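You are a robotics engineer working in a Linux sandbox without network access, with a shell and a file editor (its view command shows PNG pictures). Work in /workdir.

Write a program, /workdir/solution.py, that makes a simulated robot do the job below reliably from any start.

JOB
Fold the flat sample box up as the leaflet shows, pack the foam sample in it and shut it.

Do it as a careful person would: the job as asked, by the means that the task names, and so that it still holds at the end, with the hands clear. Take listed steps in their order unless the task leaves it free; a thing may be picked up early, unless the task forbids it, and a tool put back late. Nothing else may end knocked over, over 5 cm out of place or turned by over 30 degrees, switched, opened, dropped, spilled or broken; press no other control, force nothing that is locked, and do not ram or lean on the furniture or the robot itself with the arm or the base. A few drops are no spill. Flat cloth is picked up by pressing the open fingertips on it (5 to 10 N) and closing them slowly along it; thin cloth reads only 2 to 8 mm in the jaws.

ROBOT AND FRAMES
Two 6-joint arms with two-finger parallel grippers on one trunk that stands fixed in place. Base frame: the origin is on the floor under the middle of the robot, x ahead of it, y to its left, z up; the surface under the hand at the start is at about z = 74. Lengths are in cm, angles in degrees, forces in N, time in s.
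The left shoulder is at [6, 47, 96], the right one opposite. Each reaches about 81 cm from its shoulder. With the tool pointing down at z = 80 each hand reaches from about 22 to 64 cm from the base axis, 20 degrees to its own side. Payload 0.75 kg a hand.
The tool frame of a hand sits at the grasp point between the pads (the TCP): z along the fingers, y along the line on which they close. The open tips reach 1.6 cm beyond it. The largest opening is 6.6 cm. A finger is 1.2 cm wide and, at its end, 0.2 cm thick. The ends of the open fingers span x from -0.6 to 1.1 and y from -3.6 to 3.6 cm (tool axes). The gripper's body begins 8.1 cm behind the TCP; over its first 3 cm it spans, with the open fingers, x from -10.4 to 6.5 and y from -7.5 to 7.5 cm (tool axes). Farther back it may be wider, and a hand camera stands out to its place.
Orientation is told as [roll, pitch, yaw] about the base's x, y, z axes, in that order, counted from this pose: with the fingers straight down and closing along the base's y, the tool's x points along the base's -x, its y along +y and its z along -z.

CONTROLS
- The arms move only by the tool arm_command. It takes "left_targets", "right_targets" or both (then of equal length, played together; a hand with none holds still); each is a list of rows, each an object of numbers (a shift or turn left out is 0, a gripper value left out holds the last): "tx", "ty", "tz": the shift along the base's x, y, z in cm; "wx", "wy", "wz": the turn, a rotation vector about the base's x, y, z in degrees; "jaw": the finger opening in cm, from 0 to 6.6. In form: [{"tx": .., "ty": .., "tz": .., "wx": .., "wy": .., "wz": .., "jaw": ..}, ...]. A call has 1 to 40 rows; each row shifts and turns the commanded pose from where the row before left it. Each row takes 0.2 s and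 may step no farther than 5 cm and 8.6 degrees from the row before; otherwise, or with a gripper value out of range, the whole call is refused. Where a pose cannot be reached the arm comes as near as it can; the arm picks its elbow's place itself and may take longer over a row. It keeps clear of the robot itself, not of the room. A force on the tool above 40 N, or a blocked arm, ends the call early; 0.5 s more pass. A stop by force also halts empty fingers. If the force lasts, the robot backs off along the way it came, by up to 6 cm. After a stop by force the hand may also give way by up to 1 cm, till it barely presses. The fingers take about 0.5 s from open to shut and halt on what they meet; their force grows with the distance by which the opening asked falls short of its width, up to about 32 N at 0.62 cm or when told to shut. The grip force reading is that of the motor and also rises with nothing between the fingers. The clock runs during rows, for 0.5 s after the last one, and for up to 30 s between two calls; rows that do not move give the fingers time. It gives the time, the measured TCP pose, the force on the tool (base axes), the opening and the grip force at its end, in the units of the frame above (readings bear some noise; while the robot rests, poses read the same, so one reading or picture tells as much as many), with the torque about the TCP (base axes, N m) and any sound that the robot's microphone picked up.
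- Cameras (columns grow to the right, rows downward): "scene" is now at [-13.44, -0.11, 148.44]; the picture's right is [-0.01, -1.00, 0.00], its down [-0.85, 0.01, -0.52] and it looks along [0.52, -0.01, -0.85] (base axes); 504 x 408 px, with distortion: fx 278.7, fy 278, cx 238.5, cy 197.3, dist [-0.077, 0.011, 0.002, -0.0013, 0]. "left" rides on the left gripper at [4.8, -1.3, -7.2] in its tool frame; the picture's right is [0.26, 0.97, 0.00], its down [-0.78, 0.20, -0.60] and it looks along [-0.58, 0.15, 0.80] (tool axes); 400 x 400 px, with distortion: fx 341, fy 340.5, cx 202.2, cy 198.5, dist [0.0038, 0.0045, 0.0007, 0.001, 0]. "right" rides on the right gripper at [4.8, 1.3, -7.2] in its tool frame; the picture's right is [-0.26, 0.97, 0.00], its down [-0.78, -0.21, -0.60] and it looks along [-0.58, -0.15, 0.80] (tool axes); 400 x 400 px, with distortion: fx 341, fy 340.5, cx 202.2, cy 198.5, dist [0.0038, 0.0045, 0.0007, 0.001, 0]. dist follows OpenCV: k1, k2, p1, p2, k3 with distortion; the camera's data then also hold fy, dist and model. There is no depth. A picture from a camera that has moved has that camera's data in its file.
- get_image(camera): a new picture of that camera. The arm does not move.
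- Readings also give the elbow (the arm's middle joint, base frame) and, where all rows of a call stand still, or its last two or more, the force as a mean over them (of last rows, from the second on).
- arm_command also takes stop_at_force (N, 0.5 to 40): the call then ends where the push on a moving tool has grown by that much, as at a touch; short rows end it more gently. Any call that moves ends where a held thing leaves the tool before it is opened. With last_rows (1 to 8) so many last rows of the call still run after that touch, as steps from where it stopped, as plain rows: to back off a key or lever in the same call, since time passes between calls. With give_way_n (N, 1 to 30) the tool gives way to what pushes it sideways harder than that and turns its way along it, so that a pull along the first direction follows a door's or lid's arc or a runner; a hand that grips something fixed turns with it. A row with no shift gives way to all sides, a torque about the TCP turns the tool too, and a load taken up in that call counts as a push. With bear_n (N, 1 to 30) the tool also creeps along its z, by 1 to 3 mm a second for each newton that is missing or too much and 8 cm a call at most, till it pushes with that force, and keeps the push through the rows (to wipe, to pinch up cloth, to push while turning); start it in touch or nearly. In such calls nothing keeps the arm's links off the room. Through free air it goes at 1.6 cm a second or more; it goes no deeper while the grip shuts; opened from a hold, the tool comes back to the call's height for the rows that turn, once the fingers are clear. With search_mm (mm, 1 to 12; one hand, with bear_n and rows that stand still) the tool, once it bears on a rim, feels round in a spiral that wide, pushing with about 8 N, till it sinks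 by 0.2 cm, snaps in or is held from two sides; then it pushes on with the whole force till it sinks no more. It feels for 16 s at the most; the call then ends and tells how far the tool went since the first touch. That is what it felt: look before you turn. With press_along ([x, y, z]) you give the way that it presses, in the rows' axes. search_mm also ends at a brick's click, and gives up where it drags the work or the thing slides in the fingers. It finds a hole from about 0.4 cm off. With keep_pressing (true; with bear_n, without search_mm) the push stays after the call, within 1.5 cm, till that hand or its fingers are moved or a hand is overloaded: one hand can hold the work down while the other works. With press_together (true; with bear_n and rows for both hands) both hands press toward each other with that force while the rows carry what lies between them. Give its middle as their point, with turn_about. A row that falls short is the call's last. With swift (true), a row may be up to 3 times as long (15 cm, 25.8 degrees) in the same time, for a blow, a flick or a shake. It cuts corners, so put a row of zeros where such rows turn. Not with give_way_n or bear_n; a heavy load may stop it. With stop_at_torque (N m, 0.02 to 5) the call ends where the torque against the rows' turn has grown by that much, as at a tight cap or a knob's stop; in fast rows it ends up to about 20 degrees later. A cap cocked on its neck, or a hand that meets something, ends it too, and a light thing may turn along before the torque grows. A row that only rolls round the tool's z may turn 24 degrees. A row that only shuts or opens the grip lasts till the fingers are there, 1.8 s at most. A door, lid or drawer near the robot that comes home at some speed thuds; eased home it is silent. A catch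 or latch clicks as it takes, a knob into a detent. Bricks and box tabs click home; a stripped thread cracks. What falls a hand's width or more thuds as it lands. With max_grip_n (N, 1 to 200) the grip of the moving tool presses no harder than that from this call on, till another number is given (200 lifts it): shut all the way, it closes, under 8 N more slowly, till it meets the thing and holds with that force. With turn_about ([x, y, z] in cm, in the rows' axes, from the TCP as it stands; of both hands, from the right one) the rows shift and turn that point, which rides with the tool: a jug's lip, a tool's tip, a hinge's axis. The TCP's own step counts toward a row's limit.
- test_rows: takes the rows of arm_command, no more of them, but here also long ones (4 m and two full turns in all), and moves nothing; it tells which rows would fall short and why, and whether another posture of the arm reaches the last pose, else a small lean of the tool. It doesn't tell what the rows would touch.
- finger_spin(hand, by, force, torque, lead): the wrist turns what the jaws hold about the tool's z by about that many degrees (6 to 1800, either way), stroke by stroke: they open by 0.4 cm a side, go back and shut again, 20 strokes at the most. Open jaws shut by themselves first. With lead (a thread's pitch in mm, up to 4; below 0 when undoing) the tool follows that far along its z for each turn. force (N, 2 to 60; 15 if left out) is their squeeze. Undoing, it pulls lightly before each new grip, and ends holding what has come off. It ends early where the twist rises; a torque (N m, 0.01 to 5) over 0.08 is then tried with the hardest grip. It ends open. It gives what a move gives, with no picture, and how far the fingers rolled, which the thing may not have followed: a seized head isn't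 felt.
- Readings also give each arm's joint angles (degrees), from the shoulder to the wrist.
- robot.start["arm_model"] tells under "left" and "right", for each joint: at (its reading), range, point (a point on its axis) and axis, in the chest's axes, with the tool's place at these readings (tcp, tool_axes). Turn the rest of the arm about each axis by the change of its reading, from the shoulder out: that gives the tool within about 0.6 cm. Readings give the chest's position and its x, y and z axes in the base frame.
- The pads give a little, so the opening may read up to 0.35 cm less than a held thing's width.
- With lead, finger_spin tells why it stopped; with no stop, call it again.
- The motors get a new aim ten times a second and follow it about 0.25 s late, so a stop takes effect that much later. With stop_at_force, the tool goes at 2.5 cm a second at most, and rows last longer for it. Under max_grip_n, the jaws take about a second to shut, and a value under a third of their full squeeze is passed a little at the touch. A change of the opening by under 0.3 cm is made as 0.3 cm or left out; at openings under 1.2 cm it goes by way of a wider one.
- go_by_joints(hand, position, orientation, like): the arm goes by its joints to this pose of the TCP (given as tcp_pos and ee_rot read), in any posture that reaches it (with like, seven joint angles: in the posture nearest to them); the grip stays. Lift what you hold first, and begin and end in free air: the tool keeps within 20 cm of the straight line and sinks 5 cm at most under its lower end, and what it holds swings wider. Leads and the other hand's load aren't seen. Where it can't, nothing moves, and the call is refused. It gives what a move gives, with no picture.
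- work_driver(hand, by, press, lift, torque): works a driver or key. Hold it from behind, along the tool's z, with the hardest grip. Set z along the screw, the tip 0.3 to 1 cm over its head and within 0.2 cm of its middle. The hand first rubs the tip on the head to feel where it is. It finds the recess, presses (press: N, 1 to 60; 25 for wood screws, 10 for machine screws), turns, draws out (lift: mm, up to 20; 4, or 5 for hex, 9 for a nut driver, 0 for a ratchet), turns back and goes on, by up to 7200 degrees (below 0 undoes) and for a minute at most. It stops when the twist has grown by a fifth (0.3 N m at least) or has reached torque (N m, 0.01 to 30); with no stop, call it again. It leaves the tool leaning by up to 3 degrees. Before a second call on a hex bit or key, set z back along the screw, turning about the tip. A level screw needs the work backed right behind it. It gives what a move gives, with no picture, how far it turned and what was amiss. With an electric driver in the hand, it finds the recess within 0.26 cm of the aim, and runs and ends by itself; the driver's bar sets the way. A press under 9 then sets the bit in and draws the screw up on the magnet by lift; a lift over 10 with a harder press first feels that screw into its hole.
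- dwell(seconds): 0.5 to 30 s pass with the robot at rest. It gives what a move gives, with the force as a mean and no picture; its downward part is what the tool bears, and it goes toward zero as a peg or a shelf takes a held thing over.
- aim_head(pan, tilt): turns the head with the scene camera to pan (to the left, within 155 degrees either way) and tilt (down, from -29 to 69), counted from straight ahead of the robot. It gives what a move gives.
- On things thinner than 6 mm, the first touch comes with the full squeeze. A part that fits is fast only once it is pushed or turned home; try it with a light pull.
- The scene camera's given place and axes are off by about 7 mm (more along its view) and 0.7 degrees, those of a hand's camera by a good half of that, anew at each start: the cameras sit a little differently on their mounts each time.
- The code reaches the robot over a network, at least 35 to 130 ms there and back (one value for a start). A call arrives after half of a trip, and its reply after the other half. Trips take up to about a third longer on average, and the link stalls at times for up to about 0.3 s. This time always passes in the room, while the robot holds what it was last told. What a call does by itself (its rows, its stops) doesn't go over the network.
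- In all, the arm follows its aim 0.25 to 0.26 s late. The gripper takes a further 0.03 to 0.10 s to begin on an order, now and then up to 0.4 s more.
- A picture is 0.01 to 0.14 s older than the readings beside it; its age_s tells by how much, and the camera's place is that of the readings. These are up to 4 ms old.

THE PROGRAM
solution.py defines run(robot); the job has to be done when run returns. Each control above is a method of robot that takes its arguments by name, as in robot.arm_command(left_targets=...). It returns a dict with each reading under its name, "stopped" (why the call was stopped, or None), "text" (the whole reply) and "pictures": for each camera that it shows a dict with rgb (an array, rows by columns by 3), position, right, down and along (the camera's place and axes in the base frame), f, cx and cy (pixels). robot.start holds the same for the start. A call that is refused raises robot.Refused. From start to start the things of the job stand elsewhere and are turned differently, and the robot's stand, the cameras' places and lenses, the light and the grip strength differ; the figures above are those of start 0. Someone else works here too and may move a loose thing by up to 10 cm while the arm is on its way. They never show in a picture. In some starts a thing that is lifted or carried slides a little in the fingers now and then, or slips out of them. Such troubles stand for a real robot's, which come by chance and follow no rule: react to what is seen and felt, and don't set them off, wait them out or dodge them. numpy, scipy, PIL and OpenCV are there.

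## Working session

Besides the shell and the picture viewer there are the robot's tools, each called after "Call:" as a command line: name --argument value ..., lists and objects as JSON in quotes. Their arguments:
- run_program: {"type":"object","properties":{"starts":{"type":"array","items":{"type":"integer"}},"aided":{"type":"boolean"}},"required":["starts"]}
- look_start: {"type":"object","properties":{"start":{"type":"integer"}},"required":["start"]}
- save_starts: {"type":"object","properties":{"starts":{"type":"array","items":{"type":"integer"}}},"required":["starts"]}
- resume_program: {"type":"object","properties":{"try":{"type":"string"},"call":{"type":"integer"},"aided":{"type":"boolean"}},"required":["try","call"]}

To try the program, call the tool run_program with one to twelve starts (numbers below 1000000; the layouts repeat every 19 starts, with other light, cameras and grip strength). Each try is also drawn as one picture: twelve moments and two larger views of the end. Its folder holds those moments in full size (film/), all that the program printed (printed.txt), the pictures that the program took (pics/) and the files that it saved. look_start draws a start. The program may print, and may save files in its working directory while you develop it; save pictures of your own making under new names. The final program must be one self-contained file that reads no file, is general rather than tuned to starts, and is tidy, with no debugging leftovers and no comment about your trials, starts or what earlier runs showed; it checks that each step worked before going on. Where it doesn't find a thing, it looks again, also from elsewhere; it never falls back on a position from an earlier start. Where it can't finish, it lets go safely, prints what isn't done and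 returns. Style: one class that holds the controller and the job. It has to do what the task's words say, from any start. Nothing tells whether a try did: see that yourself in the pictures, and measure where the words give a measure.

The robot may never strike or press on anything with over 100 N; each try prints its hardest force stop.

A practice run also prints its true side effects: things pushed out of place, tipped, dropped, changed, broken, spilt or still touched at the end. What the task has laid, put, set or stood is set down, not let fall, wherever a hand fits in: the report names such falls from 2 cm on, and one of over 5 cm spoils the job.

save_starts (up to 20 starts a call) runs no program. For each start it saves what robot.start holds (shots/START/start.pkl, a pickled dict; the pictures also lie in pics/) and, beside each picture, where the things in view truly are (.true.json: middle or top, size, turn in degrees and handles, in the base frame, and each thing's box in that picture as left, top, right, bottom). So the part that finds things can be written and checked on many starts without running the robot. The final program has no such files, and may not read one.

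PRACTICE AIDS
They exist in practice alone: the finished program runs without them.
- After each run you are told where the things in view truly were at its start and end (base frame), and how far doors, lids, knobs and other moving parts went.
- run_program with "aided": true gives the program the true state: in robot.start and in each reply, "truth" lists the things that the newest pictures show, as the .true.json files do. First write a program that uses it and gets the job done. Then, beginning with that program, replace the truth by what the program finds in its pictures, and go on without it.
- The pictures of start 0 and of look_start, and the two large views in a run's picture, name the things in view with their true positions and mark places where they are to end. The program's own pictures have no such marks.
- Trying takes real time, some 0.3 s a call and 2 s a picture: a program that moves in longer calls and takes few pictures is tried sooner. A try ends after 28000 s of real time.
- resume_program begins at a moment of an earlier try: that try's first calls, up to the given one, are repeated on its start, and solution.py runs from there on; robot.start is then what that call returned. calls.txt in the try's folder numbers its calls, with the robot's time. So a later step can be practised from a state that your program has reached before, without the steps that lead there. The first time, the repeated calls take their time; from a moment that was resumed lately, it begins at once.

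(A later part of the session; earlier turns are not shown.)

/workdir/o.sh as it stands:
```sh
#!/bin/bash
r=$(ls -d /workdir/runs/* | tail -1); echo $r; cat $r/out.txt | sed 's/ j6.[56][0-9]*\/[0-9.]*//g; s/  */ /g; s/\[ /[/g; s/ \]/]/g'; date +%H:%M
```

```bash
cd /workdir; ./o.sh | sed 's/fs=.*//'
```

```text
/workdir/runs/059_start4
88 #224 r:[4.46 -7.25 5.46] miss[0.04 -0.12 -0.42] j5.24/0.3 box [36.3 2. -0.6] front=92 top=14 inner=58 
w4 5.7 #225 r:[4.33 -7.75 5.46] miss[0.17 -0.03 0.22] j6.0/1.2 box [36.3 2. -0.6] front=86 top=11 inner=57 
w5 5.1 #226 r:[4.25 -7.43 5.14] miss[0.24 -0.2 -0.02] j5.36/0.5 box [36.3 2. -0.6] front=91 top=12 inner=63 
w6 4.5 #227 r:[4.29 -7.34 4.62] miss[0.2 -0.24 0.04] j4.79/0.6 box [36.3 2. -0.6] front=90 top=13 inner=79 
w7 4.1 #228 r:[4.33 -7.37 4.54] miss[0.17 -0.22 -0.3] j4.48/0.0 box [36.3 2. -0.6] front=91 top=12 inner=85 
w8 3.5 #229 r:[4.31 -7.42 3.92] miss[0.18 -0.19 -0.22] j3.88/0.0 box [36.3 2. -0.6] front=90 top=11 inner=106 
w9 2.8 #230 r:[4.3 -7.51 3.62] miss[0.19 -0.39 -0.49] j3.34/6.1 box [36.3 2. -0.6] front=90 top=13 inner=113 
w10 2.0 #231 r:[4.34 -7.67 3.08] miss[0.17 -0.53 -0.48] j2.96/7.2 box [36.3 2. -0.8] front=90 top=20 inner=116 
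pinch #233 r:[4.32 -8.14 2.77] miss[0.31 -0.53 -0.37] j2.13/5.8 box [36.2 1.9 -1.1] front=90 top=28 inner=122 
alone #235 r:[4.27 -8.81 2.24] miss[0.33 0.01 0.16] j0.65/13.3 box [36.2 2. -0.6] front=90 top=51 inner=128 
1.3559908872377102
over #240 l:[-9.26 -8.52 6.33] miss[0.02 -0.08 0.15] j3.5/0.1 r:[4.27 -8.86 2.17] miss[0.33 0.06 0.23] j0.53/11.2 box [36.2 2. -0.6] front=90 top=55 inner=125 
== over call 242 t=488 cpu=1
p0.5 #243 l:[-9.42 -8.61 5.28] miss[0.18 0.03 0.09] j3.46/0.0 box [36.2 2. -0.5] front=90 top=55 inner=124 
[-7.7 -8.62 5.39]
[-0.8, -0.2, 7.4]
p2.5 #244 l:[-9.38 -8.88 5.24] miss[0.12 0.38 0.14] j3.46/0.1 box [36.2 2. -0.3] z 74.7 tilt 4 front=90 top=56 inner=124 back=-3 lid=-2 
[-7.63 -8.98 5.36]
[-6.7, 13.5, 17.5]
p4 #245 l:[-9.37 -8.93 5.25] miss[0.1 0.43 0.13] j3.46/0.1 box [36.2 2. -0.3] z 74.7 tilt 4 front=90 top=56 inner=123 back=-3 lid=-2 
[-7.62 -9.04 5.37]
[-4.2, 1.4, 24.1]
z1.9 #246 l:[-9.37 -8.91 5.22] miss[0.06 0.43 0.16] j3.46/0.1 r:[4.34 -9. 2.08] miss[0.19 0.21 -0.18] j0.61/13.0 box [36.2 2. -0.2] z 74.7 tilt 4 front=90 top=59 inner=121 back=-3 lid=-2 
[-4.2, 5.3, 27.5] [1.2, -2.2, 15.0]
z1.3 #247 l:[-9.28 -8.84 5.17] miss[-0. 0.37 0.21] j3.46/0.1 r:[4.43 -9. 2.] miss[0.13 0.13 -0.7] j0.61/12.7 box [36.1 2. 0.1] z 74.6 tilt 3 front=90 top=67 inner=113 back=-3 lid=-2 
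[-4.1, 5.8, 26.4] [-14.9, -21.1, 16.4]
z0.7 #248 l:[-9.29 -8.64 5.02] miss[-0.08 0.26 0.36] j3.46/0.0 r:[4.41 -8.93 1.72] miss[0.06 0.02 -1.02] j0.61/12.9 box [36.1 2. 0.7] z 74.4 tilt 2 front=90 top=91 inner=90 back=-2 lid=-2 
['heard: click, click']
[-3.0, 4.1, 26.3] [-3.6, -7.8, 19.1]
done #250 box [36.1 2.1 0.9] front=90 top=89 inner=90 
== latched call 250 t=497 cpu=1
end 250 497.0
22:14
```

```bash
cd /workdir; ls; ls src dev; wc -l src/* dev/*; cat src/a_head.py src/b_arm.py
```

```text
__pycache__
dev
mk.sh
o.sh
pics
runs
shots
solution.py
src
start0
v.sh
dev:
ba.py
base.py
cal.py
e1.py
e2.py
e3.py
fing.py
flat.py
harness.py
kin.py
lay.py
lib.py
mont.py
off.py
track.py
util.py
x1.py
x10.py
x11.py
x12.py
x13.py
x14.py
x2.py
x3.py
x4.py
x5.py
x6.py
x7.py
x8.py
x9.py

src:
a_head.py
b_arm.py
c_eye.py
d_hand.py
  128 src/a_head.py
  243 src/b_arm.py
  273 src/c_eye.py
  106 src/d_hand.py
   71 dev/ba.py
   64 dev/base.py
   33 dev/cal.py
   15 dev/e1.py
   34 dev/e2.py
   36 dev/e3.py
   32 dev/fing.py
   53 dev/flat.py
   57 dev/harness.py
   26 dev/kin.py
   15 dev/lay.py
   40 dev/lib.py
   12 dev/mont.py
   23 dev/off.py
   23 dev/track.py
   24 dev/util.py
   24 dev/x1.py
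   16 dev/x10.py
   16 dev/x11.py
   21 dev/x12.py
   38 dev/x13.py
   20 dev/x14.py
   35 dev/x2.py
   26 dev/x3.py
   36 dev/x4.py
   25 dev/x5.py
   23 dev/x6.py
   20 dev/x7.py
   23 dev/x8.py
   11 dev/x9.py
 1642 total
"""Folds the flat sample box as its leaflet shows, packs the foam sample in it and shuts it.

Lengths are in cm and angles in degrees. Poses are 4 x 4 matrices. The box's frame lies on the
table under the middle of its floor, with y toward the lid and x toward the far side wall.
"""
import itertools
import re

import cv2
import numpy as np
from scipy.ndimage import distance_transform_edt, map_coordinates
from scipy.optimize import least_squares
from scipy.spatial.transform import Rotation

HANDS = ('left', 'right')
SIGN = {'left': 1, 'right': -1}
OTHER = {'left': 'right', 'right': 'left'}
TABLE = 74.0
OPEN = 6.6
CARD = 0.16

# The arms: play in each joint, and sag for each cm by which the hand's weight levers on it.
PLAY = np.array([0.16, 1.2, 0.4, 0.22, 0.22, 0.19])
SAG = np.array([0.0, 0.028, 0.013, 0.06, 0.017, 0.0])
# The middle of a fingertip's edge, and balls (x, y, z, radius) round the gripper's body, in tool axes.
TIP = np.array([0.3, 0.0, 1.6])
BODY = np.array([(0, -5.2, -9.6, 2.7), (0, -1.8, -9.6, 2.7), (0, 1.8, -9.6, 2.7), (0, 5.2, -9.6, 2.7),
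                 (5.2, 0, -7.8, 2.2), (-7.8, 0, -11.5, 3.0), (-4, 0, -12.5, 2.5),
                 (0, 0, -13.5, 3.5), (0, 0, -17, 3.5), (0, 0, -20, 3.6)])
# The front edge and the top of the robot's own platform.
PLATFORM = (17.0, 83.5)

# The cut of the card. For each panel: its parent, a point on its crease, the direction in which
# it leads away from that crease, and its outline, all as the card lies flat.
PANELS = {
    'floor': (None, (0, 0), (0, 1), [(-9.62, -9.05), (9.62, -9.05), (9.62, 8.85), (-9.62, 8.85)]),
    'front': ('floor', (0, -9.05), (0, -1), [(-9.65, -14.3), (9.65, -14.3), (9.65, -9.05), (-9.65, -9.05)]),
    'top': ('front', (0, -14.3), (0, -1), [(-9.38, -14.8), (9.38, -14.8), (9.38, -14.3), (-9.38, -14.3)]),
    'inner': ('top', (0, -14.8), (0, -1), [(-9.07, -19.85), (9.07, -19.85), (9.38, -14.8), (-9.38, -14.8)]),
    'back': ('floor', (0, 8.85), (0, 1), [(-9.6, 8.85), (9.6, 8.85), (9.6, 14.0), (-9.6, 14.0)]),
    'lid': ('back', (0, 14.0), (0, 1), [(-9.25, 14.0), (9.25, 14.0), (9.25, 31.15), (-9.25, 31.15)]),
    'flap': ('lid', (0, 31.15), (0, 1), [(-8.85, 31.15), (8.85, 31.15), (7.65, 35.58), (-7.65, 35.58)]),
}
for _end, _s in (('far', 1), ('near', -1)):
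    for _name, _parent, _at, _way, _outline in (
            ('side', 'floor', (9.62, 0), (1, 0), [(9.62, -8.85), (14.78, -8.85), (14.78, 8.62), (9.62, 8.62)]),
            ('front ear', f'{_end} side', (12, -8.85), (0, -1),
             [(9.81, -14.9), (13.62, -14.9), (14.64, -12.88), (14.64, -8.85), (9.81, -8.85)]),
            ('back ear', f'{_end} side', (12, 8.62), (0, 1),
             [(9.81, 8.62), (14.64, 8.62), (14.64, 12.2), (13.64, 14.23), (9.81, 14.23)]),
            ('wing', 'lid', (9.25, 22), (1, 0), [(9.25, 14.42), (9.9, 14.5), (10.81, 14.95), (12.17, 16.41),
                                                 (13.74, 19.27), (13.74, 28.88), (9.25, 30.65)])):
        PANELS[f'{_end} {_name}'] = (_parent, (_s * _at[0], _at[1]), (_s * _way[0], _way[1]),
                                     [(_s * x, y) for x, y in _outline[::_s]])
NAMES = list(PANELS)


def unit(v):
    v = np.asarray(v, float)
    return v / np.linalg.norm(v, axis=-1, keepdims=True)


def pose(at=(0, 0, 0), turn=(0, 0, 0)):
    """The pose with this place and this rotation vector."""
    T = np.eye(4)
    T[:3, :3] = cv2.Rodrigues(np.radians(np.asarray(turn, float)))[0]
    T[:3, 3] = at
    return T


def inverse(T):
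    return np.linalg.inv(T)


def carry(T, points):
    return np.asarray(points, float) @ T[:3, :3].T + T[:3, 3]


def turn_of(R):
    return Rotation.from_matrix(R[..., :3, :3]).as_rotvec(degrees=True)


def spin(axis, angles):
    """Rotation matrices about the y (1) or z (2) axis."""
    c, s = np.cos(np.radians(angles)), np.sin(np.radians(angles))
    i, j = (axis + 1) % 3, (axis + 2) % 3
    R = np.zeros(np.shape(angles) + (3, 3))
    R[..., axis, axis] = 1
    R[..., i, i], R[..., j, j], R[..., i, j], R[..., j, i] = c, c, -s, s
    return R


def sin(a):
    return np.sin(np.radians(a))


def cos(a):
    return np.cos(np.radians(a))


class Stuck(Exception):
    """A step could not be carried out."""


class BoxPacker:
    """The controller of the two arms, their eyes and the job."""

    def __init__(self, robot):
        self.robot = robot
        self.links, self.limits = {}, {}
        self.q, self.aim, self.slack, self.bias, self.goal, self.jaw = {}, {}, {}, {}, {}, {}
        # For the hands that bear on something: by how many degrees the shoulder is aimed too low.
        self.pressing = {}
        self.carrying = set()
        self.flip = dict.fromkeys(HANDS, 0)
        # Corrections: for each camera its turn and shift on its mount, for each arm its joints' offsets.
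        self.mount = {name: np.zeros(6) for name in HANDS + ('scene',)}
        self.offset = {h: np.zeros(6) for h in HANDS}
        self.sightings, self.backdrop = [], {}
        self.box = None
        self.fold = dict.fromkeys(NAMES, 0.0)
        self.leaflet = self.foam = None
        self.reading = robot.start
        for h in HANDS:
            self.measure_arm(h, robot.start)
            self.restart_arm(h)
        self.cut_edges()

    # ------------------------------------------------------------------ kinematics

    def measure_arm(self, h, start):
        model, joints = start['arm_model'][h], [0, 1, 3, 4, 5, 6]
        points = np.array(model['point'])[joints]
        upper, fore, hand = np.diff([points[1], points[2], points[4], model['tcp']], axis=0)
        lean = np.degrees(np.arccos(unit(upper)[2])) - model['at'][1]
        self.links[h] = (points[1] + start['chest position'], *np.linalg.norm([upper, fore, hand], axis=1), lean)
        self.limits[h] = np.array(model['range'])[joints].T

    def chain(self, h, q):
        """The tool's poses, and the places of shoulder, elbow and wrist, at these joint angles."""
        shoulder, upper, fore, hand, lean = self.links[h]
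        q, s = np.asarray(q, float), -SIGN[h]
        pan = spin(2, s * q[..., 0])
        elbow = shoulder + upper * (pan @ spin(1, q[..., 1] + lean))[..., 2]
        forearm = pan @ spin(1, q[..., 1] + q[..., 2])
        wrist = elbow + fore * forearm[..., 2]
        T = np.zeros(q.shape[:-1] + (4, 4))
        T[..., :3, :3] = forearm @ spin(2, s * q[..., 3]) @ spin(1, q[..., 4]) @ spin(2, s * q[..., 5])
        T[..., :3, 3] = wrist + hand * T[..., :3, 2]
        T[..., 3, 3] = 1
        return T, shoulder, elbow, wrist

    def fk(self, h, q):
        return self.chain(h, q)[0]

    def ik(self, h, T):
        """Joint angles for these poses, elbow up and wrist bent down; an arm too short is stretched."""
        shoulder, upper, fore, hand, lean = self.links[h]
        T, s = np.asarray(T), -SIGN[h]
        w = T[..., :3, 3] - hand * T[..., :3, 2] - shoulder
        pan = np.degrees(np.arctan2(w[..., 1], w[..., 0]))
        bend = np.degrees(np.arccos(np.clip(((w * w).sum(-1) - upper ** 2 - fore ** 2) / (2 * upper * fore), -1, 1)))
        lift = np.degrees(np.arctan2(np.hypot(w[..., 0], w[..., 1]), w[..., 2])
                          - np.arctan2(fore * sin(bend), upper + fore * cos(bend)))
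        W = np.swapaxes(spin(2, pan) @ spin(1, lift + bend), -1, -2) @ T[..., :3, :3]
        wrist = np.degrees([s * np.arctan2(W[..., 1, 2], W[..., 0, 2]), np.arccos(np.clip(W[..., 2, 2], -1, 1)),
                            s * np.arctan2(W[..., 2, 1], -W[..., 2, 0])])
        return np.stack([s * pan, lift - lean, bend + lean, *wrist], -1)

    def leeway(self, h, q):
        """How many degrees a run of joint angles keeps from the limits, a stretched arm and a straight wrist."""
        q = np.atleast_2d(q)
        low, high = self.limits[h] + self.offset[h]
        room = min((q - low).min(), (high - q).min(), q[:, 2].min() - 28, q[:, 4].min() - 12)
        return -90 if len(q) > 1 and np.abs(np.diff(q, axis=0)).max() > 120 else room

    def tool(self, h):
        """Where the tool truly is."""
        return self.fk(h, self.q[h] + self.offset[h])

    def sag(self, h, q):
        T, shoulder, elbow, wrist = self.chain(h, q)
        across = spin(2, -SIGN[h] * q[0])[:, 1]
        forearm = unit(wrist - elbow)
        axes = [across, across, across, -SIGN[h] * forearm, unit(np.cross(forearm, T[:3, 2])), across]
        weight = carry(T, (0, 0, -11))
        levers = np.cross(axes, weight - np.array([shoulder, shoulder, elbow, wrist, wrist, wrist]))
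        return -SAG * levers[:, 2]

    # ------------------------------------------------------------------ motion

    def read_joints(self, h):
        r = self.reading
        T = pose(r[f'{h}_tcp_pos'])
        T[:3, :3] = Rotation.from_euler('xyz', r[f'{h}_ee_rot'], degrees=True).as_matrix() * [-1, 1, -1]
        T[:3, :3] = np.array(r['chest axes']) @ T[:3, :3]
        T[:3, 3] = np.array(r['chest axes']) @ T[:3, 3]
        coarse = np.array(r[f'{h}_joint angles'])[[0, 1, 3, 4, 5, 6]]
        return coarse + np.clip(self.ik(h, T) - coarse, -0.05, 0.05)

    def restart_arm(self, h):
        """Takes up an arm's state from its readings alone."""
        self.q[h] = self.read_joints(h)
        self.aim[h] = self.q[h] - self.sag(h, self.q[h])
        self.slack[h], self.bias[h] = np.zeros(6), np.zeros(6)
        self.goal[h] = self.q[h] + self.offset[h]
        self.jaw[h] = min(OPEN, max(0.0, self.reading[f'{h}_opening']))

    def rows_for(self, h, steps):
        """For each step the rows that bring the joints there in spite of their play and sag, and how far they go."""
        rows, at, went = [], self.q[h].copy(), np.zeros(6)
        for goal, jaw in steps:
            change = goal - self.offset[h] - at
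            moves = np.abs(change) > 0.06
            went = np.where(moves, np.where(went * change > 0, went, 0) + change, went)
            at = np.where(moves, at + change, at)
            self.slack[h] = np.where(moves, PLAY * np.sign(change), self.slack[h])
            if self.pressing.get(h):
                self.slack[h][1] = PLAY[1]
            aim = at + self.slack[h] - self.sag(h, at) - self.bias[h]
            aim[1] += self.pressing.get(h, 0)
            old, new = self.fk(h, [self.aim[h], aim])
            step = np.r_[new[:3, 3] - old[:3, 3], turn_of(new[:3, :3] @ old[:3, :3].T)]
            parts = int(max(np.linalg.norm(step[:3]) / 4.95, np.linalg.norm(step[3:]) / 8.5)) + 1
            row = dict(zip(('tx', 'ty', 'tz', 'wx', 'wy', 'wz'), map(float, step / parts)))
            if jaw != self.jaw[h]:
                row['jaw'] = float(jaw)
            rows.append([row] * parts)
            self.aim[h], self.goal[h], self.jaw[h] = aim, goal, jaw
        return rows, went

    def play(self, h, steps, **options):
        """Plays a list of (joint angles, jaw), and learns from where the joints end."""
        done = 0
        while done < len(steps):
            groups, went = self.rows_for(h, steps[done:done + 32])
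            rows, owners = sum(groups, []), np.repeat(done + np.arange(len(groups)), [len(g) for g in groups])
            done += len(groups)
            for i in range(0, len(rows), 40):
                reply = self.robot.arm_command(**{f'{h}_targets': rows[i:i + 40]}, **options)
                self.note(reply, h if i + 40 >= len(rows) else None, went)
                trouble = reply['stopped'] or ('short by' in reply['text'] and 'out of reach')
                if not trouble:
                    continue
                jaw = self.jaw[h]
                self.restart_arm(h)
                if 'left the tool' not in trouble or h in self.carrying:
                    self.jaw[h] = jaw
                    raise Stuck(f'a move ended early: {trouble}')
                # Jaws that only brushed or squashed something: the move goes on.
                done = owners[i + int(re.search(r'stopped in row (\d+)', reply['text'])[1]) - 1]
                self.jaw[h] = None
                break

    def note(self, reading, moved=None, went=0):
        self.reading = reading
        for h in HANDS:
            self.q[h] = self.read_joints(h)
            if h == moved or h not in self.pressing:
                behind = self.aim[h] + self.sag(h, self.q[h]) + self.bias[h] - self.q[h]
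                sliding = (np.abs(went) > 0.4) & (h == moved)
                self.slack[h] = np.where(sliding, self.slack[h], np.clip(behind, -PLAY, PLAY))
                if h == moved and h not in self.pressing:
                    self.bias[h] = np.clip(self.bias[h] + self.slack[h] - behind, -1.2, 1.2)

    def dwell(self, seconds):
        self.note(self.robot.dwell(seconds=seconds))

    def line(self, h, way, step, start=None):
        """The steps along straight lines through the (pose, jaw) of this way."""
        T, jaw = start or (self.fk(h, self.goal[h]), self.jaw[h])
        poses, jaws = [], []
        for U, opening in way:
            shift, turn = U[:3, 3] - T[:3, 3], turn_of(U[:3, :3] @ T[:3, :3].T)
            count = int(max(np.linalg.norm(shift) / step, np.linalg.norm(turn) / 6)) + 1
            for f in np.arange(1, count + 1) / count:
                poses.append(pose(T[:3, 3] + f * shift, f * turn) @ pose(turn=turn_of(T)))
                jaws.append(opening if f == 1 else jaw + f * (opening - jaw))
            T, jaw = U, opening
        return list(zip(self.ik(h, poses), jaws))

    def move(self, h, way, step=1.5, **options):
        """Moves a hand along a way: a list of (pose, jaw)."""
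        self.play(h, self.line(h, way, step), **options)

    def miss(self, h):
        """By how much the fingertips fall short of where they were sent."""
        return carry(self.fk(h, self.goal[h]), TIP) - carry(self.tool(h), TIP)

    def settle(self, h, within=0.13):
        for _ in range(3):
            if np.linalg.norm(self.miss(h)) > within:
                self.play(h, [(self.goal[h], self.jaw[h])])

    # ------------------------------------------------------------------ keeping clear

    def balls(self, h, q, jaw):
        """Centres and radii of balls that cover the fingers (the first eight), the gripper and the arm."""
        T, shoulder, elbow, wrist = self.chain(h, np.atleast_2d(q))
        fingers = [(TIP[0], s * (jaw / 2 + 0.1 + 0.17 * d), TIP[2] - d, 0.4 + 0.26 * d)
                   for d in (0.5, 2, 4, 6.5) for s in (1, -1)]
        local = np.r_[fingers, BODY]
        hand = local[:, :3] @ np.swapaxes(T[:, :3, :3], 1, 2) + T[:, None, :3, 3]
        arm = [wrist + f * (elbow - wrist) for f in (0.17, 0.35, 0.55, 0.78, 1)] + [(elbow + shoulder) / 2]
        return np.concatenate([hand, np.stack(arm, 1)], 1), np.r_[local[:, 3], [3.8] * len(arm)]

    def room(self, h, q, jaw=OPEN, other=None, transit=False):
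        """The least gap to the furniture and the other arm; in transit also to the box and the foam."""
        centres, radii = self.balls(h, q, jaw)
        x, z = centres[..., 0], centres[..., 2]
        gaps = [np.hypot(np.maximum(x - PLATFORM[0], 0), np.maximum(z - PLATFORM[1], 0)) - radii,
                (z - TABLE - radii)[:, 0 if transit else 8:]]
        if self.leaflet is not None:
            u, v, w = carry(inverse(self.leaflet), centres).transpose(2, 0, 1)
            ahead = -u * cos(15) + w * sin(15)
            gaps.append(np.linalg.norm(np.maximum([ahead, np.abs(v) - 21, w - 27], 0), axis=0) - radii)
        if other is not False:
            theirs, sizes = self.balls(OTHER[h], self.goal[OTHER[h]] if other is None else other, OPEN)
            gaps.append(np.linalg.norm(centres[:, :, None] - theirs[:, None], axis=-1) - radii[:, None] - sizes)
        if transit and self.box is not None:
            things = self.standing_points()
            gaps.append(np.linalg.norm(centres[:, :18, None] - things, axis=-1) - radii[:18, None])
        return min(g.min(initial=99) for g in gaps)

    def standing_points(self):
        points = self.edge_points(self.box, self.fold)[0][::2]
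        points = points[points[:, 2] > TABLE + 1]
        if self.foam is not None:
            top = list(itertools.product(np.linspace(-5.5, 5.5, 6), (-2.8, 0, 2.8), [3.4]))
            points = np.r_[points, carry(self.foam, top)]
        return points

    def sweep(self, points):
        """Joint angles along straight lines in joint space, in steps that fit a row."""
        steps = []
            count = int(np.linalg.norm((b - a) * [2.2, 2.2, 1.5, 1, 1.1, 1]) / 7) + 1
            steps += list(a + (b - a) * (np.arange(1, count + 1) / count)[:, None])
        return np.array(steps)

    def home(self, h):
        """Joint angles with the hand drawn back to its own side, out of the scene camera's view of the box."""
        return self.ik(h, pose((31, SIGN[h] * 40, 104), (0, 180, 0)))

    def route(self, h, q):
        """A way through free air to these joint angles, over the top or by way of home if need be."""
        def raised(p, by):
            T = self.fk(h, p)
            T[:3, 3] += by * unit([0, 0, 1] - T[:3, 2])
            return self.ik(h, T)

        start = self.goal[h]
        need = min(2.0, self.room(h, start, self.jaw[h], transit=True), self.room(h, q, self.jaw[h], transit=True))
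        vias = [[]] + [[raised(start, by), raised(q, by)] for by in (4, 9, 16)]
        vias += [[raised(start, by), self.home(h), raised(q, by)] for by in (5, 12)]
        best = None
        for via in vias:
            steps = self.sweep([start, *via, q])
            gap = min(self.room(h, steps, self.jaw[h], transit=True),
                      self.leeway(h, via) + 8 if via else 99)
            if gap > need - 0.3:
                return steps
            if best is None or gap > best[0]:
                best = gap, steps
        if best[0] < min(0, need - 1):
            raise Stuck(f'the {h} hand finds no free way')
        return best[1]

    def travel(self, h, q, jaw=None):
        self.play(h, [(p, self.jaw[h] if jaw is None else jaw) for p in self.route(h, q)])
```

```bash
cd /workdir; cat src/c_eye.py src/d_hand.py
```

```text
    # ------------------------------------------------------------------ the card's shape

    def cut_edges(self):
        """Samples along the outlines of all panels, with their outward directions."""
        points, normals, owners = [], [], []
        self.sides = np.zeros((len(NAMES), 7, 3))
        for k, name in enumerate(NAMES):
            outline = np.array(PANELS[name][3], float)
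            for i, (a, b) in enumerate(zip(outline, np.roll(outline, -1, 0))):
                length, out = np.linalg.norm(b - a), unit([b[1] - a[1], a[0] - b[0]])
                self.sides[k, i] = *out, -out @ a
                for f in np.linspace(0.3, length - 0.3, int(length / 0.55)) / length:
                    p = a + f * (b - a)
                    if not (p[1] < -19.8 and 3.2 < abs(p[0]) < 7.4):    # the tabs
                        points.append((*p, CARD / 2))
                        normals.append((*out, 0))
                        owners.append(k)
        self.samples, self.normals, self.owners = np.array(points), np.array(normals), np.array(owners)

    @staticmethod
    def panel_poses(box, fold):
        """For each panel, the pose that takes it from the flat card to where it is."""
        poses = {}
        for name, (parent, at, way, _) in PANELS.items():
            if parent is None:
                poses[name] = box
                continue
            crease = np.array([*at, CARD / 2])
            T = pose(turn=fold[name] * np.array([way[1], -way[0], 0]))
            T[:3, 3] = crease - T[:3, :3] @ crease
            poses[name] = poses[parent] @ T
        return poses

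    def edge_points(self, box, fold):
        """The samples in the room, their outward directions and their panels' normals."""
        T = np.array(list(self.panel_poses(box, fold).values()))[self.owners]
        return (np.einsum('nij,nj->ni', T[:, :3, :3], self.samples) + T[:, :3, 3],
                np.einsum('nij,nj->ni', T[:, :3, :3], self.normals), T[:, :3, 2])

    def hits(self, box, fold, eye, points):
        """For the rays from the eye through these points: at how many times that distance each panel is met."""
        back = inverse(np.array(list(self.panel_poses(box, fold).values())))
        origin = back[:, :3, :3] @ eye + back[:, :3, 3]
        ray = (points - eye) @ np.swapaxes(back[:, :3, :3], 1, 2)
        far = (CARD / 2 - origin[:, None, 2]) / np.where(ray[..., 2] == 0, 1e-9, ray[..., 2])
        met = origin[:, None] + far[..., None] * ray
        met[..., 2] = 1
        within = (met @ np.swapaxes(self.sides, 1, 2)).max(-1) <= 0
        return np.where(within & (far > 0), far, np.inf).T

    # ------------------------------------------------------------------ cameras

    def snap(self, camera):
        view = dict(self.robot.get_image(camera=camera)['pictures'][camera], name=camera)
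        if camera in HANDS:
            view['q'], view['jaw'] = self.q[camera].copy(), self.reading[f'{camera}_opening']
        return view

    @staticmethod
    def hand_camera(h, mount):
        """A hand camera's pose in its tool's frame."""
        s = SIGN[h]
        T = pose((4.81, -1.29 * s, -7.17))
        T[:3, :3] = Rotation.from_matrix(np.transpose([(0.2558 * s, 0.9667, 0), (-0.776, 0.2053 * s, -0.5964),
                                                       (-0.5765, 0.1528 * s, 0.8027)])).as_matrix()
        return T @ pose(mount[3:], mount[:3])

    def camera(self, view, mount=None, offset=None):
        """The true pose of the camera that took this view."""
        name = view['name']
        mount = self.mount[name] if mount is None else mount
        if name in HANDS:
            q = view['q'] + (self.offset[name] if offset is None else offset)
            return self.fk(name, q) @ self.hand_camera(name, mount)
        axes = np.transpose([view['right'], view['down'], view['along']])
        return pose(view['position'], turn_of(axes)) @ pose(mount[3:], mount[:3])

    @staticmethod
    def project(view, eye, points):
        """Pixels of these points; those far outside the lens's field come out as nan."""
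        p = (np.asarray(points, float) - eye[:3, 3]) @ eye[:3, :3]
        depth = np.where(p[..., 2] > 0.6 * np.hypot(p[..., 0], p[..., 1]), p[..., 2], np.nan)
        x, y = p[..., 0] / depth, p[..., 1] / depth
        k1, k2, p1, p2, k3 = view['dist']
        r = x * x + y * y
        return np.stack([view['f'] * (x * k + 2 * p1 * x * y + p2 * (r + 2 * x * x)) + view['cx'],
                         view['fy'] * (y * k + p1 * (r + 2 * y * y) + 2 * p2 * x * y) + view['cy']], -1)

    @staticmethod
    def sample(image, pixels):
        """The image's values at these pixels (a grid of them); nan outside it."""
        pixels = np.nan_to_num(pixels, nan=-9).astype(np.float32)
        return cv2.remap(image, pixels[..., 0], pixels[..., 1], cv2.INTER_LINEAR, borderValue=(np.nan,) * 3)

    @staticmethod
    def redness(view):
        """Red less green: well over zero on the card, well under it on the table, near it on all else."""
        if 'redness' not in view:
            rgb = view['rgb'].astype(np.float32)
            view['redness'] = cv2.GaussianBlur(rgb[..., 0] - rgb[..., 1], (0, 0), 0.6)
        return view['redness']

    def plan_view(self, view, image, height=0.0):
        """The image laid on a level plane: rows are x from 0, columns y from -70, two to the cm."""
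        x, y = np.meshgrid(np.arange(0, 95, 0.5), np.arange(-70, 85, 0.5), indexing='ij')
        return self.sample(image, self.project(view, self.camera(view), np.stack([x, y, 0 * x + TABLE + height], -1)))

    # ------------------------------------------------------------------ the flat card as a target

    def find_flat(self, view):
        """The pose of the flat card in a scene view, or None."""
        red = np.nan_to_num(self.plan_view(view, self.redness(view)))
        seen = np.pad((red > 10).astype(np.float32) - (red < -8), 80)
        best = (0,)
        for yaw in range(0, 360, 4):
            shape = np.zeros((161, 161), np.uint8)
            for *_, outline in PANELS.values():
                corners = 80 + 2 * np.array(outline) @ spin(2, yaw)[:2, :2].T
                cv2.fillPoly(shape, [np.round(corners[:, ::-1] * 16).astype(np.int32)], 1, shift=4)
            template = 2 * shape.astype(np.float32) - cv2.dilate(shape, np.ones((13, 13)))
            _, score, _, (column, row) = cv2.minMaxLoc(cv2.matchTemplate(seen, template, cv2.TM_CCORR))
            best = max(best, (score / shape.sum(), row / 2, column / 2 - 70, yaw))
        return pose((best[1], best[2], TABLE), (0, 0, best[3])) if best[0] > 0.55 else None

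    def outline_edges(self, view, eye, points, outward, reach):
        """Where the card meets the table within reach (pixels) of these points, along the outline's normals."""
        at = self.project(view, eye, points)
        along = unit(self.project(view, eye, points + 0.01 * np.cross([0, 0, 1], outward)) - at)
        normal = along[:, ::-1] * [-1, 1]
        steps = np.arange(-reach - 3, reach + 3.01, 0.5)
        red = self.sample(self.redness(view), at[:, None] + steps[:, None] * normal[:, None])
        drop = np.where((red[:, :-12] > 8) & (red[:, 12:] < -8), red[:, 4:-8] - red[:, 8:-4], -1)
        first = np.nan_to_num(drop, nan=-1).argmax(1)
        ramp = np.take_along_axis(red, first[:, None] + np.arange(13), 1)
        with np.errstate(all='ignore'):
            share = np.clip((ramp - ramp[:, -1:]) / (ramp[:, :1] - ramp[:, -1:]), 0, 1)
        edge = steps[first] + (share.sum(1) - 0.5) / 2
        found = (drop[np.arange(len(first)), first] > 5) & np.isfinite(edge)
        return points[found], (at + edge[:, None] * normal)[found], normal[found]

    def flat_outline(self):
        """The samples on the outline of the flat card as a whole, on its upper face."""
        flat = dict.fromkeys(NAMES, 0.0)
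        beyond = self.hits(np.eye(4), flat, np.array([0, 0, 99.0]), self.samples + 0.4 * self.normals)
        free = np.isinf(beyond).all(1)
        return self.samples[free] + [0, 0, CARD / 2], self.normals[free]

    def sight_flat(self, view, reaches):
        """The camera's pose in the flat card's frame and a matrix that weighs errors in it, or None."""
        guess = inverse(self.box) @ self.camera(view)
        outline = self.flat_outline()
        x, prior = np.zeros(6), np.diag(1 / np.array([3.5, 3.5, 3.5, 1, 1, 1]) ** 2)
        for reach in reaches:
            points, pixels, normals = self.outline_edges(view, guess @ pose(x[3:], x[:3]), *outline, reach)
            if len(points) < 20:
                return None

            def errors(x):
                return ((self.project(view, guess @ pose(x[3:], x[:3]), points) - pixels) * normals).sum(1)

            for i in range(3):
                e = errors(x)
                J = np.transpose([(errors(x + 0.001 * d) - e) / 0.001 for d in np.eye(6)])
                weight = 0.25 / (e ** 2 + max(reach / 4 / (1 + i), 0.4) ** 2)
                known = J.T @ (J * weight[:, None])
                x -= np.linalg.solve(known + prior, J.T @ (weight * e) + prior @ x)
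        if np.mean(np.abs(e) < 1) < 0.8:
            return None
        spread = inverse(known + 1e-4 * np.eye(6)) + np.diag([0.12] * 3 + [0.06] * 3) ** 2
        return guess @ pose(x[3:], x[:3]), np.linalg.cholesky(inverse(spread)).T

    # ------------------------------------------------------------------ calibration

    @staticmethod
    def finger_outline():
        """Points on the outline of the open fingers as their camera sees them, in tool axes."""
        points = [(x, 3.3, 1.6) for x in np.linspace(-0.04, 0.63, 5)]
        points += [(-0.184 - 0.35 * d, 3.3 + 0.091 * d, 1.6 - d) for d in np.linspace(0.3, 3, 7)]
        points += [(0.776 + 0.222 * d, 3.497 + 0.373 * d, 1.6 - d) for d in np.linspace(0.3, 1.7, 5)]
        return np.r_[points, np.multiply(points, [1, -1, 1])]

    def finger_distances(self, h):
        """For each pixel, its distance from the outline of what stayed dark in all of this hand's views."""
        light = cv2.GaussianBlur(self.backdrop[h], (0, 0), 0.8)
        dark = cv2.morphologyEx((light < 0.45 * np.median(light[:200])).astype(np.uint8), cv2.MORPH_OPEN, np.ones((3, 3)))
        _, labels, stats, _ = cv2.connectedComponentsWithStats(dark)
        dark = (stats[:, 4] > 4000)[labels] & (labels > 0)
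        return np.where(dark, 0.5 - distance_transform_edt(dark), distance_transform_edt(~dark) - 0.5)

    def add_sighting(self, view, place):
        """Uses a view of the flat card, lying at its place of this number, for the calibration."""
        name = view['name']
        if name in HANDS and view['jaw'] > OPEN - 0.05:
            self.backdrop[name] = np.maximum(self.backdrop.get(name, 0), view['rgb'].max(2))
        sighting = self.sight_flat(view, (40, 25, 15, 8, 4, 3, 3) if name in HANDS else (8, 4, 3, 2))
        if sighting is not None:
            self.sightings.append((view, place, *sighting))
        return sighting is not None

    def calibrate(self):
        """Fits the cameras' mounts, the joints' offsets and the card's places to all sightings."""
        places = sorted({s[1] for s in self.sightings})
        views = {s[0]['name']: s[0] for s in self.sightings}
        fingers = {h: self.finger_distances(h) for h in self.backdrop if h in views}
        outline = self.finger_outline()
        joints, hand, head = [1.2, 1.2, 1.2, 3, 3, 3], [0.25] * 3 + [0.33] * 3, [0.6] * 3 + [0.6, 0.6, 1]

        def unpack(x):
            cards = {p: pose((*c[:2], TABLE), (0, 0, c[2])) for p, c in zip(places, x[30:].reshape(-1, 3))}
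            return dict(zip(HANDS + ('scene',), x[12:30].reshape(3, 6))), dict(zip(HANDS, x[:12].reshape(2, 6))), cards

        def errors(x):
            mounts, offsets, cards = unpack(x)
            out = [x[:30] / np.r_[joints, joints, hand, hand, head]]
            for view, place, seen, weight in self.sightings:
                D = inverse(cards[place] @ seen) @ self.camera(view, mounts[view['name']], offsets.get(view['name']))
                e = weight @ np.r_[np.degrees(cv2.Rodrigues(D[:3, :3])[0][:, 0]), D[:3, 3]]
                out.append(e / (1 + e @ e / 25) ** 0.25)
            for h, distances in fingers.items():
                pixels = self.project(views[h], self.hand_camera(h, mounts[h]), outline)
                e = map_coordinates(distances, np.nan_to_num(pixels).T[::-1], order=1, mode='nearest')
                out.append(0.3 * e / (1 + e * e) ** 0.25)
            return np.concatenate(out)

        cards = {place: self.camera(view) @ inverse(seen) for view, place, seen, _ in self.sightings[::-1]}
        x = np.concatenate([*self.offset.values(), *self.mount.values(),
                            *[(*cards[p][:2, 3], turn_of(cards[p])[2]) for p in places]])
        fit = least_squares(errors, x, max_nfev=12, ftol=1e-3)
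        self.mount, offsets, cards = unpack(fit.x)
        for h in HANDS:
            self.goal[h] = self.goal[h] + offsets[h] - self.offset[h]
        self.offset, self.box = offsets, cards[places[-1]]
        return fit

    def lookouts(self, h):
        """Joint angles from which this hand has a good view of the flat card's outline."""
        rng, found = np.random.default_rng(0), []
        outline = carry(self.box, self.flat_outline()[0])
        outline = outline[outline[:, 0] > PLATFORM[0] + 3]
        view = dict(f=1, fy=1, cx=0, cy=0, dist=np.zeros(5))
        for _ in range(1500):
            at = carry(self.box, rng.uniform((-14, -28, 8), (14, 22, 20)))
            lean = rng.uniform(-25, 25, 2) - (15 * SIGN[h], 0)
            q = self.ik(h, pose(at, (*lean, 0)) @ pose(turn=(0, 0, rng.uniform(-180, 180))) @ pose(turn=(0, 180, 0)))
            if self.leeway(h, q) < 10:
                continue
            u, v = self.project(view, self.fk(h, q) @ self.hand_camera(h, self.mount[h]), outline).T
            seen = outline[(np.maximum(np.abs(u), np.abs(v)) < 0.55) & ((v < -0.3) | (np.abs(u) < 0.2)), :2]
            if len(seen) > 50 and np.linalg.eigvalsh(np.cov(seen.T))[0] > 8 and self.room(h, q, transit=True) > 4:
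                found.append(q)
        return np.array(found)

    def survey(self, h, place, count):
        """Looks at the flat card with this hand from poses that differ as much as may be."""
        choices = self.lookouts(h)
        if not len(choices):
            return
        weights = np.array([1.5, 1.5, 1, 1, 1, 0.35])
        taken = [s[0]['q'] for s in self.sightings if s[0]['name'] == h]
        picks = []
        for _ in range(count):
            if taken + picks:
                apart = np.linalg.norm((choices[:, None] - np.array(taken + picks)) * weights, axis=-1).min(1)
            else:
                apart = self.fk(h, choices)[:, 2, 3]
            picks.append(choices[apart.argmax()])
        while picks:
            q = picks.pop(int(np.argmin(np.linalg.norm(np.array(picks) - self.goal[h], axis=1))))
            self.travel(h, q, OPEN)
            if self.add_sighting(self.snap(h), place):
                self.calibrate()

    # ------------------------------------------------------------------ handling

    def crease(self, name, along):
        """A frame on this panel's crease: x leads on from its parent, z is the way it folds."""
        parent, at, way, _ = PANELS[name]
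        at = (at[0], along) if way[0] else (along, at[1])
        T = pose((*at, CARD / 2), (0, 0, np.degrees(np.arctan2(way[1], way[0]))))
        return self.panel_poses(self.box, self.fold)[parent] @ T

    @staticmethod
    def stance(at, point, across, jaw=OPEN, finger=0):
        """(pose, jaw) with the tool pointing this way and its jaws closing along across.

        With finger 0 the spot midway between the fingertips is at the given place; with 1 or -1
        the inner edge of the fingertip on that side of across.
        """
        y = unit(across)
        z = unit(point - y * (y @ point))
        T = np.eye(4)
        T[:3, :3] = np.transpose([np.cross(y, z), y, z])
        T[:3, 3] = np.asarray(at, float) - T[:3, :3] @ (TIP + [0, finger * jaw / 2, 0])
        return T, jaw

    def placed(self, h, frame, way):
        """A way in this frame as one in the room, with the hand's fingers swapped if so chosen."""
        swap = pose((2 * TIP[0], 0, 0), (0, 0, 180)) if self.flip[h] else np.eye(4)
        return [(frame @ T @ swap, jaw) for T, jaw in way]

    def merit(self, h, frame, way, other=None):
        """How much room this way leaves, with the fingers the better way round; that way is chosen."""
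        merits = []
        for self.flip[h] in (0, 1):
            q = self.ik(h, [T for T, _ in self.placed(h, frame, way)])
            merits.append(min(self.leeway(h, q) / 3, self.room(h, q, other=other)))
        self.flip[h] = int(np.argmax(merits))
        return max(merits)

    def approach(self, h, frame, way):
        """Travels to the start of a way."""
        if self.merit(h, frame, way) < 0:
            raise Stuck(f'the {h} hand has no room')
        T, jaw = self.placed(h, frame, way)[0]
        self.travel(h, self.ik(h, T), jaw)

    def go(self, h, frame, way, step=1.5, **options):
        self.move(h, self.placed(h, frame, way), step, **options)

    def fingertip(self, h, frame, finger=0):
        """Where a fingertip is in this frame."""
        side = finger * (-1 if self.flip[h] else 1) * self.reading[f'{h}_opening'] / 2
        return carry(inverse(frame) @ self.tool(h), TIP + [0, side, 0])

    def holding_way(self, h, at, lean=32):
        """Both fingertips come down on the floor at this spot, with the tool leaning to its own side."""
        point = (0, -SIGN[h] * sin(lean), -cos(lean))
        return [self.stance((*at, CARD + 0.48 * sin(lean) + z), point, (1, 0, 0)) for z in (8, 1, 0)]

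    def hold(self, h, at, push=1.4):
        way = self.holding_way(h, at)
        self.approach(h, self.box, way)
        self.go(h, self.box, way[1:2], 2.5)
        self.settle(h)
        self.pressing[h] = 0
        self.go(h, self.box, way[2:], 0.6)
        self.pressing[h] = push
        self.play(h, [(self.goal[h], OPEN)])

    def lift_off(self, h, by=8):
        self.pressing.pop(h, None)
        self.move(h, [(pose((0, 0, by)) @ self.fk(h, self.goal[h]), self.jaw[h])], 2.5)

    def chisel(self, u, z, tilt=5, lean=0, jaw=OPEN):
        """In a crease's frame: the outer finger's tip at (u, z), its face sloping outward by tilt."""
        point = (-sin(tilt) * cos(lean), -sin(lean), -cos(tilt) * cos(lean))
        return self.stance((u, 0, z + 0.48 * abs(sin(lean))), point, (cos(tilt), 0, -sin(tilt)), jaw, 1)

    def sweep_way(self, length, angles, lean, tilt=5):
        """The outer finger's face takes a panel by its edge through these angles, then its tip pushes it over."""
        way = []
        for a in angles:
            if a <= 90:
                u, z = length * cos(a) - sin(tilt) - 0.3 * cos(a), max(length * sin(a) - 1.1, 0.1)
            else:
                u, z = (length - 1.1) * cos(a) + CARD / 2, (length - 1.1) * sin(a) - cos(a) * CARD / 2
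            way.append(self.chisel(u, z, tilt * np.clip((130 - a) / 40, 0, 1), lean * np.clip((a - 30) / 60, 0, 1)))
        return way

    def pry(self, h, name, along, length):
        """Lifts a panel that lies on the table by pressing a fingertip on its edge, so that it stays ajar."""
        frame, table = self.crease(name, along), -CARD / 2
        self.go(h, frame, [self.chisel(length + 0.8, 0.6)])
        self.settle(h)
        self.pressing[h] = 0.4
        self.go(h, frame, [self.chisel(length + 0.8, table)], 0.5)
        self.go(h, frame, [self.chisel(length - 0.9, table)], 0.5)
        del self.pressing[h]
        arc = [self.chisel((length - 0.9) * cos(a), table + length * sin(a)) for a in (8, 16, 24, 32, 40)]
        self.go(h, frame, arc, 0.19)
        held = np.hypot(*self.fingertip(h, frame, 1)[::2])
        self.go(h, frame, [self.chisel(length + 0.8, length * sin(40))])
        return held

    def ear_way(self, down, angles, jaw=0, depth=1.7):
        """In an ear's frame: the jaws straddle its upper edge and go round with it."""
        grip, _ = self.stance((3.5, down * depth, 0), (0, down, 0), (0, 0, 1))
        return [(pose(turn=(0, -a, 0)) @ grip, jaw) for a in angles]
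```

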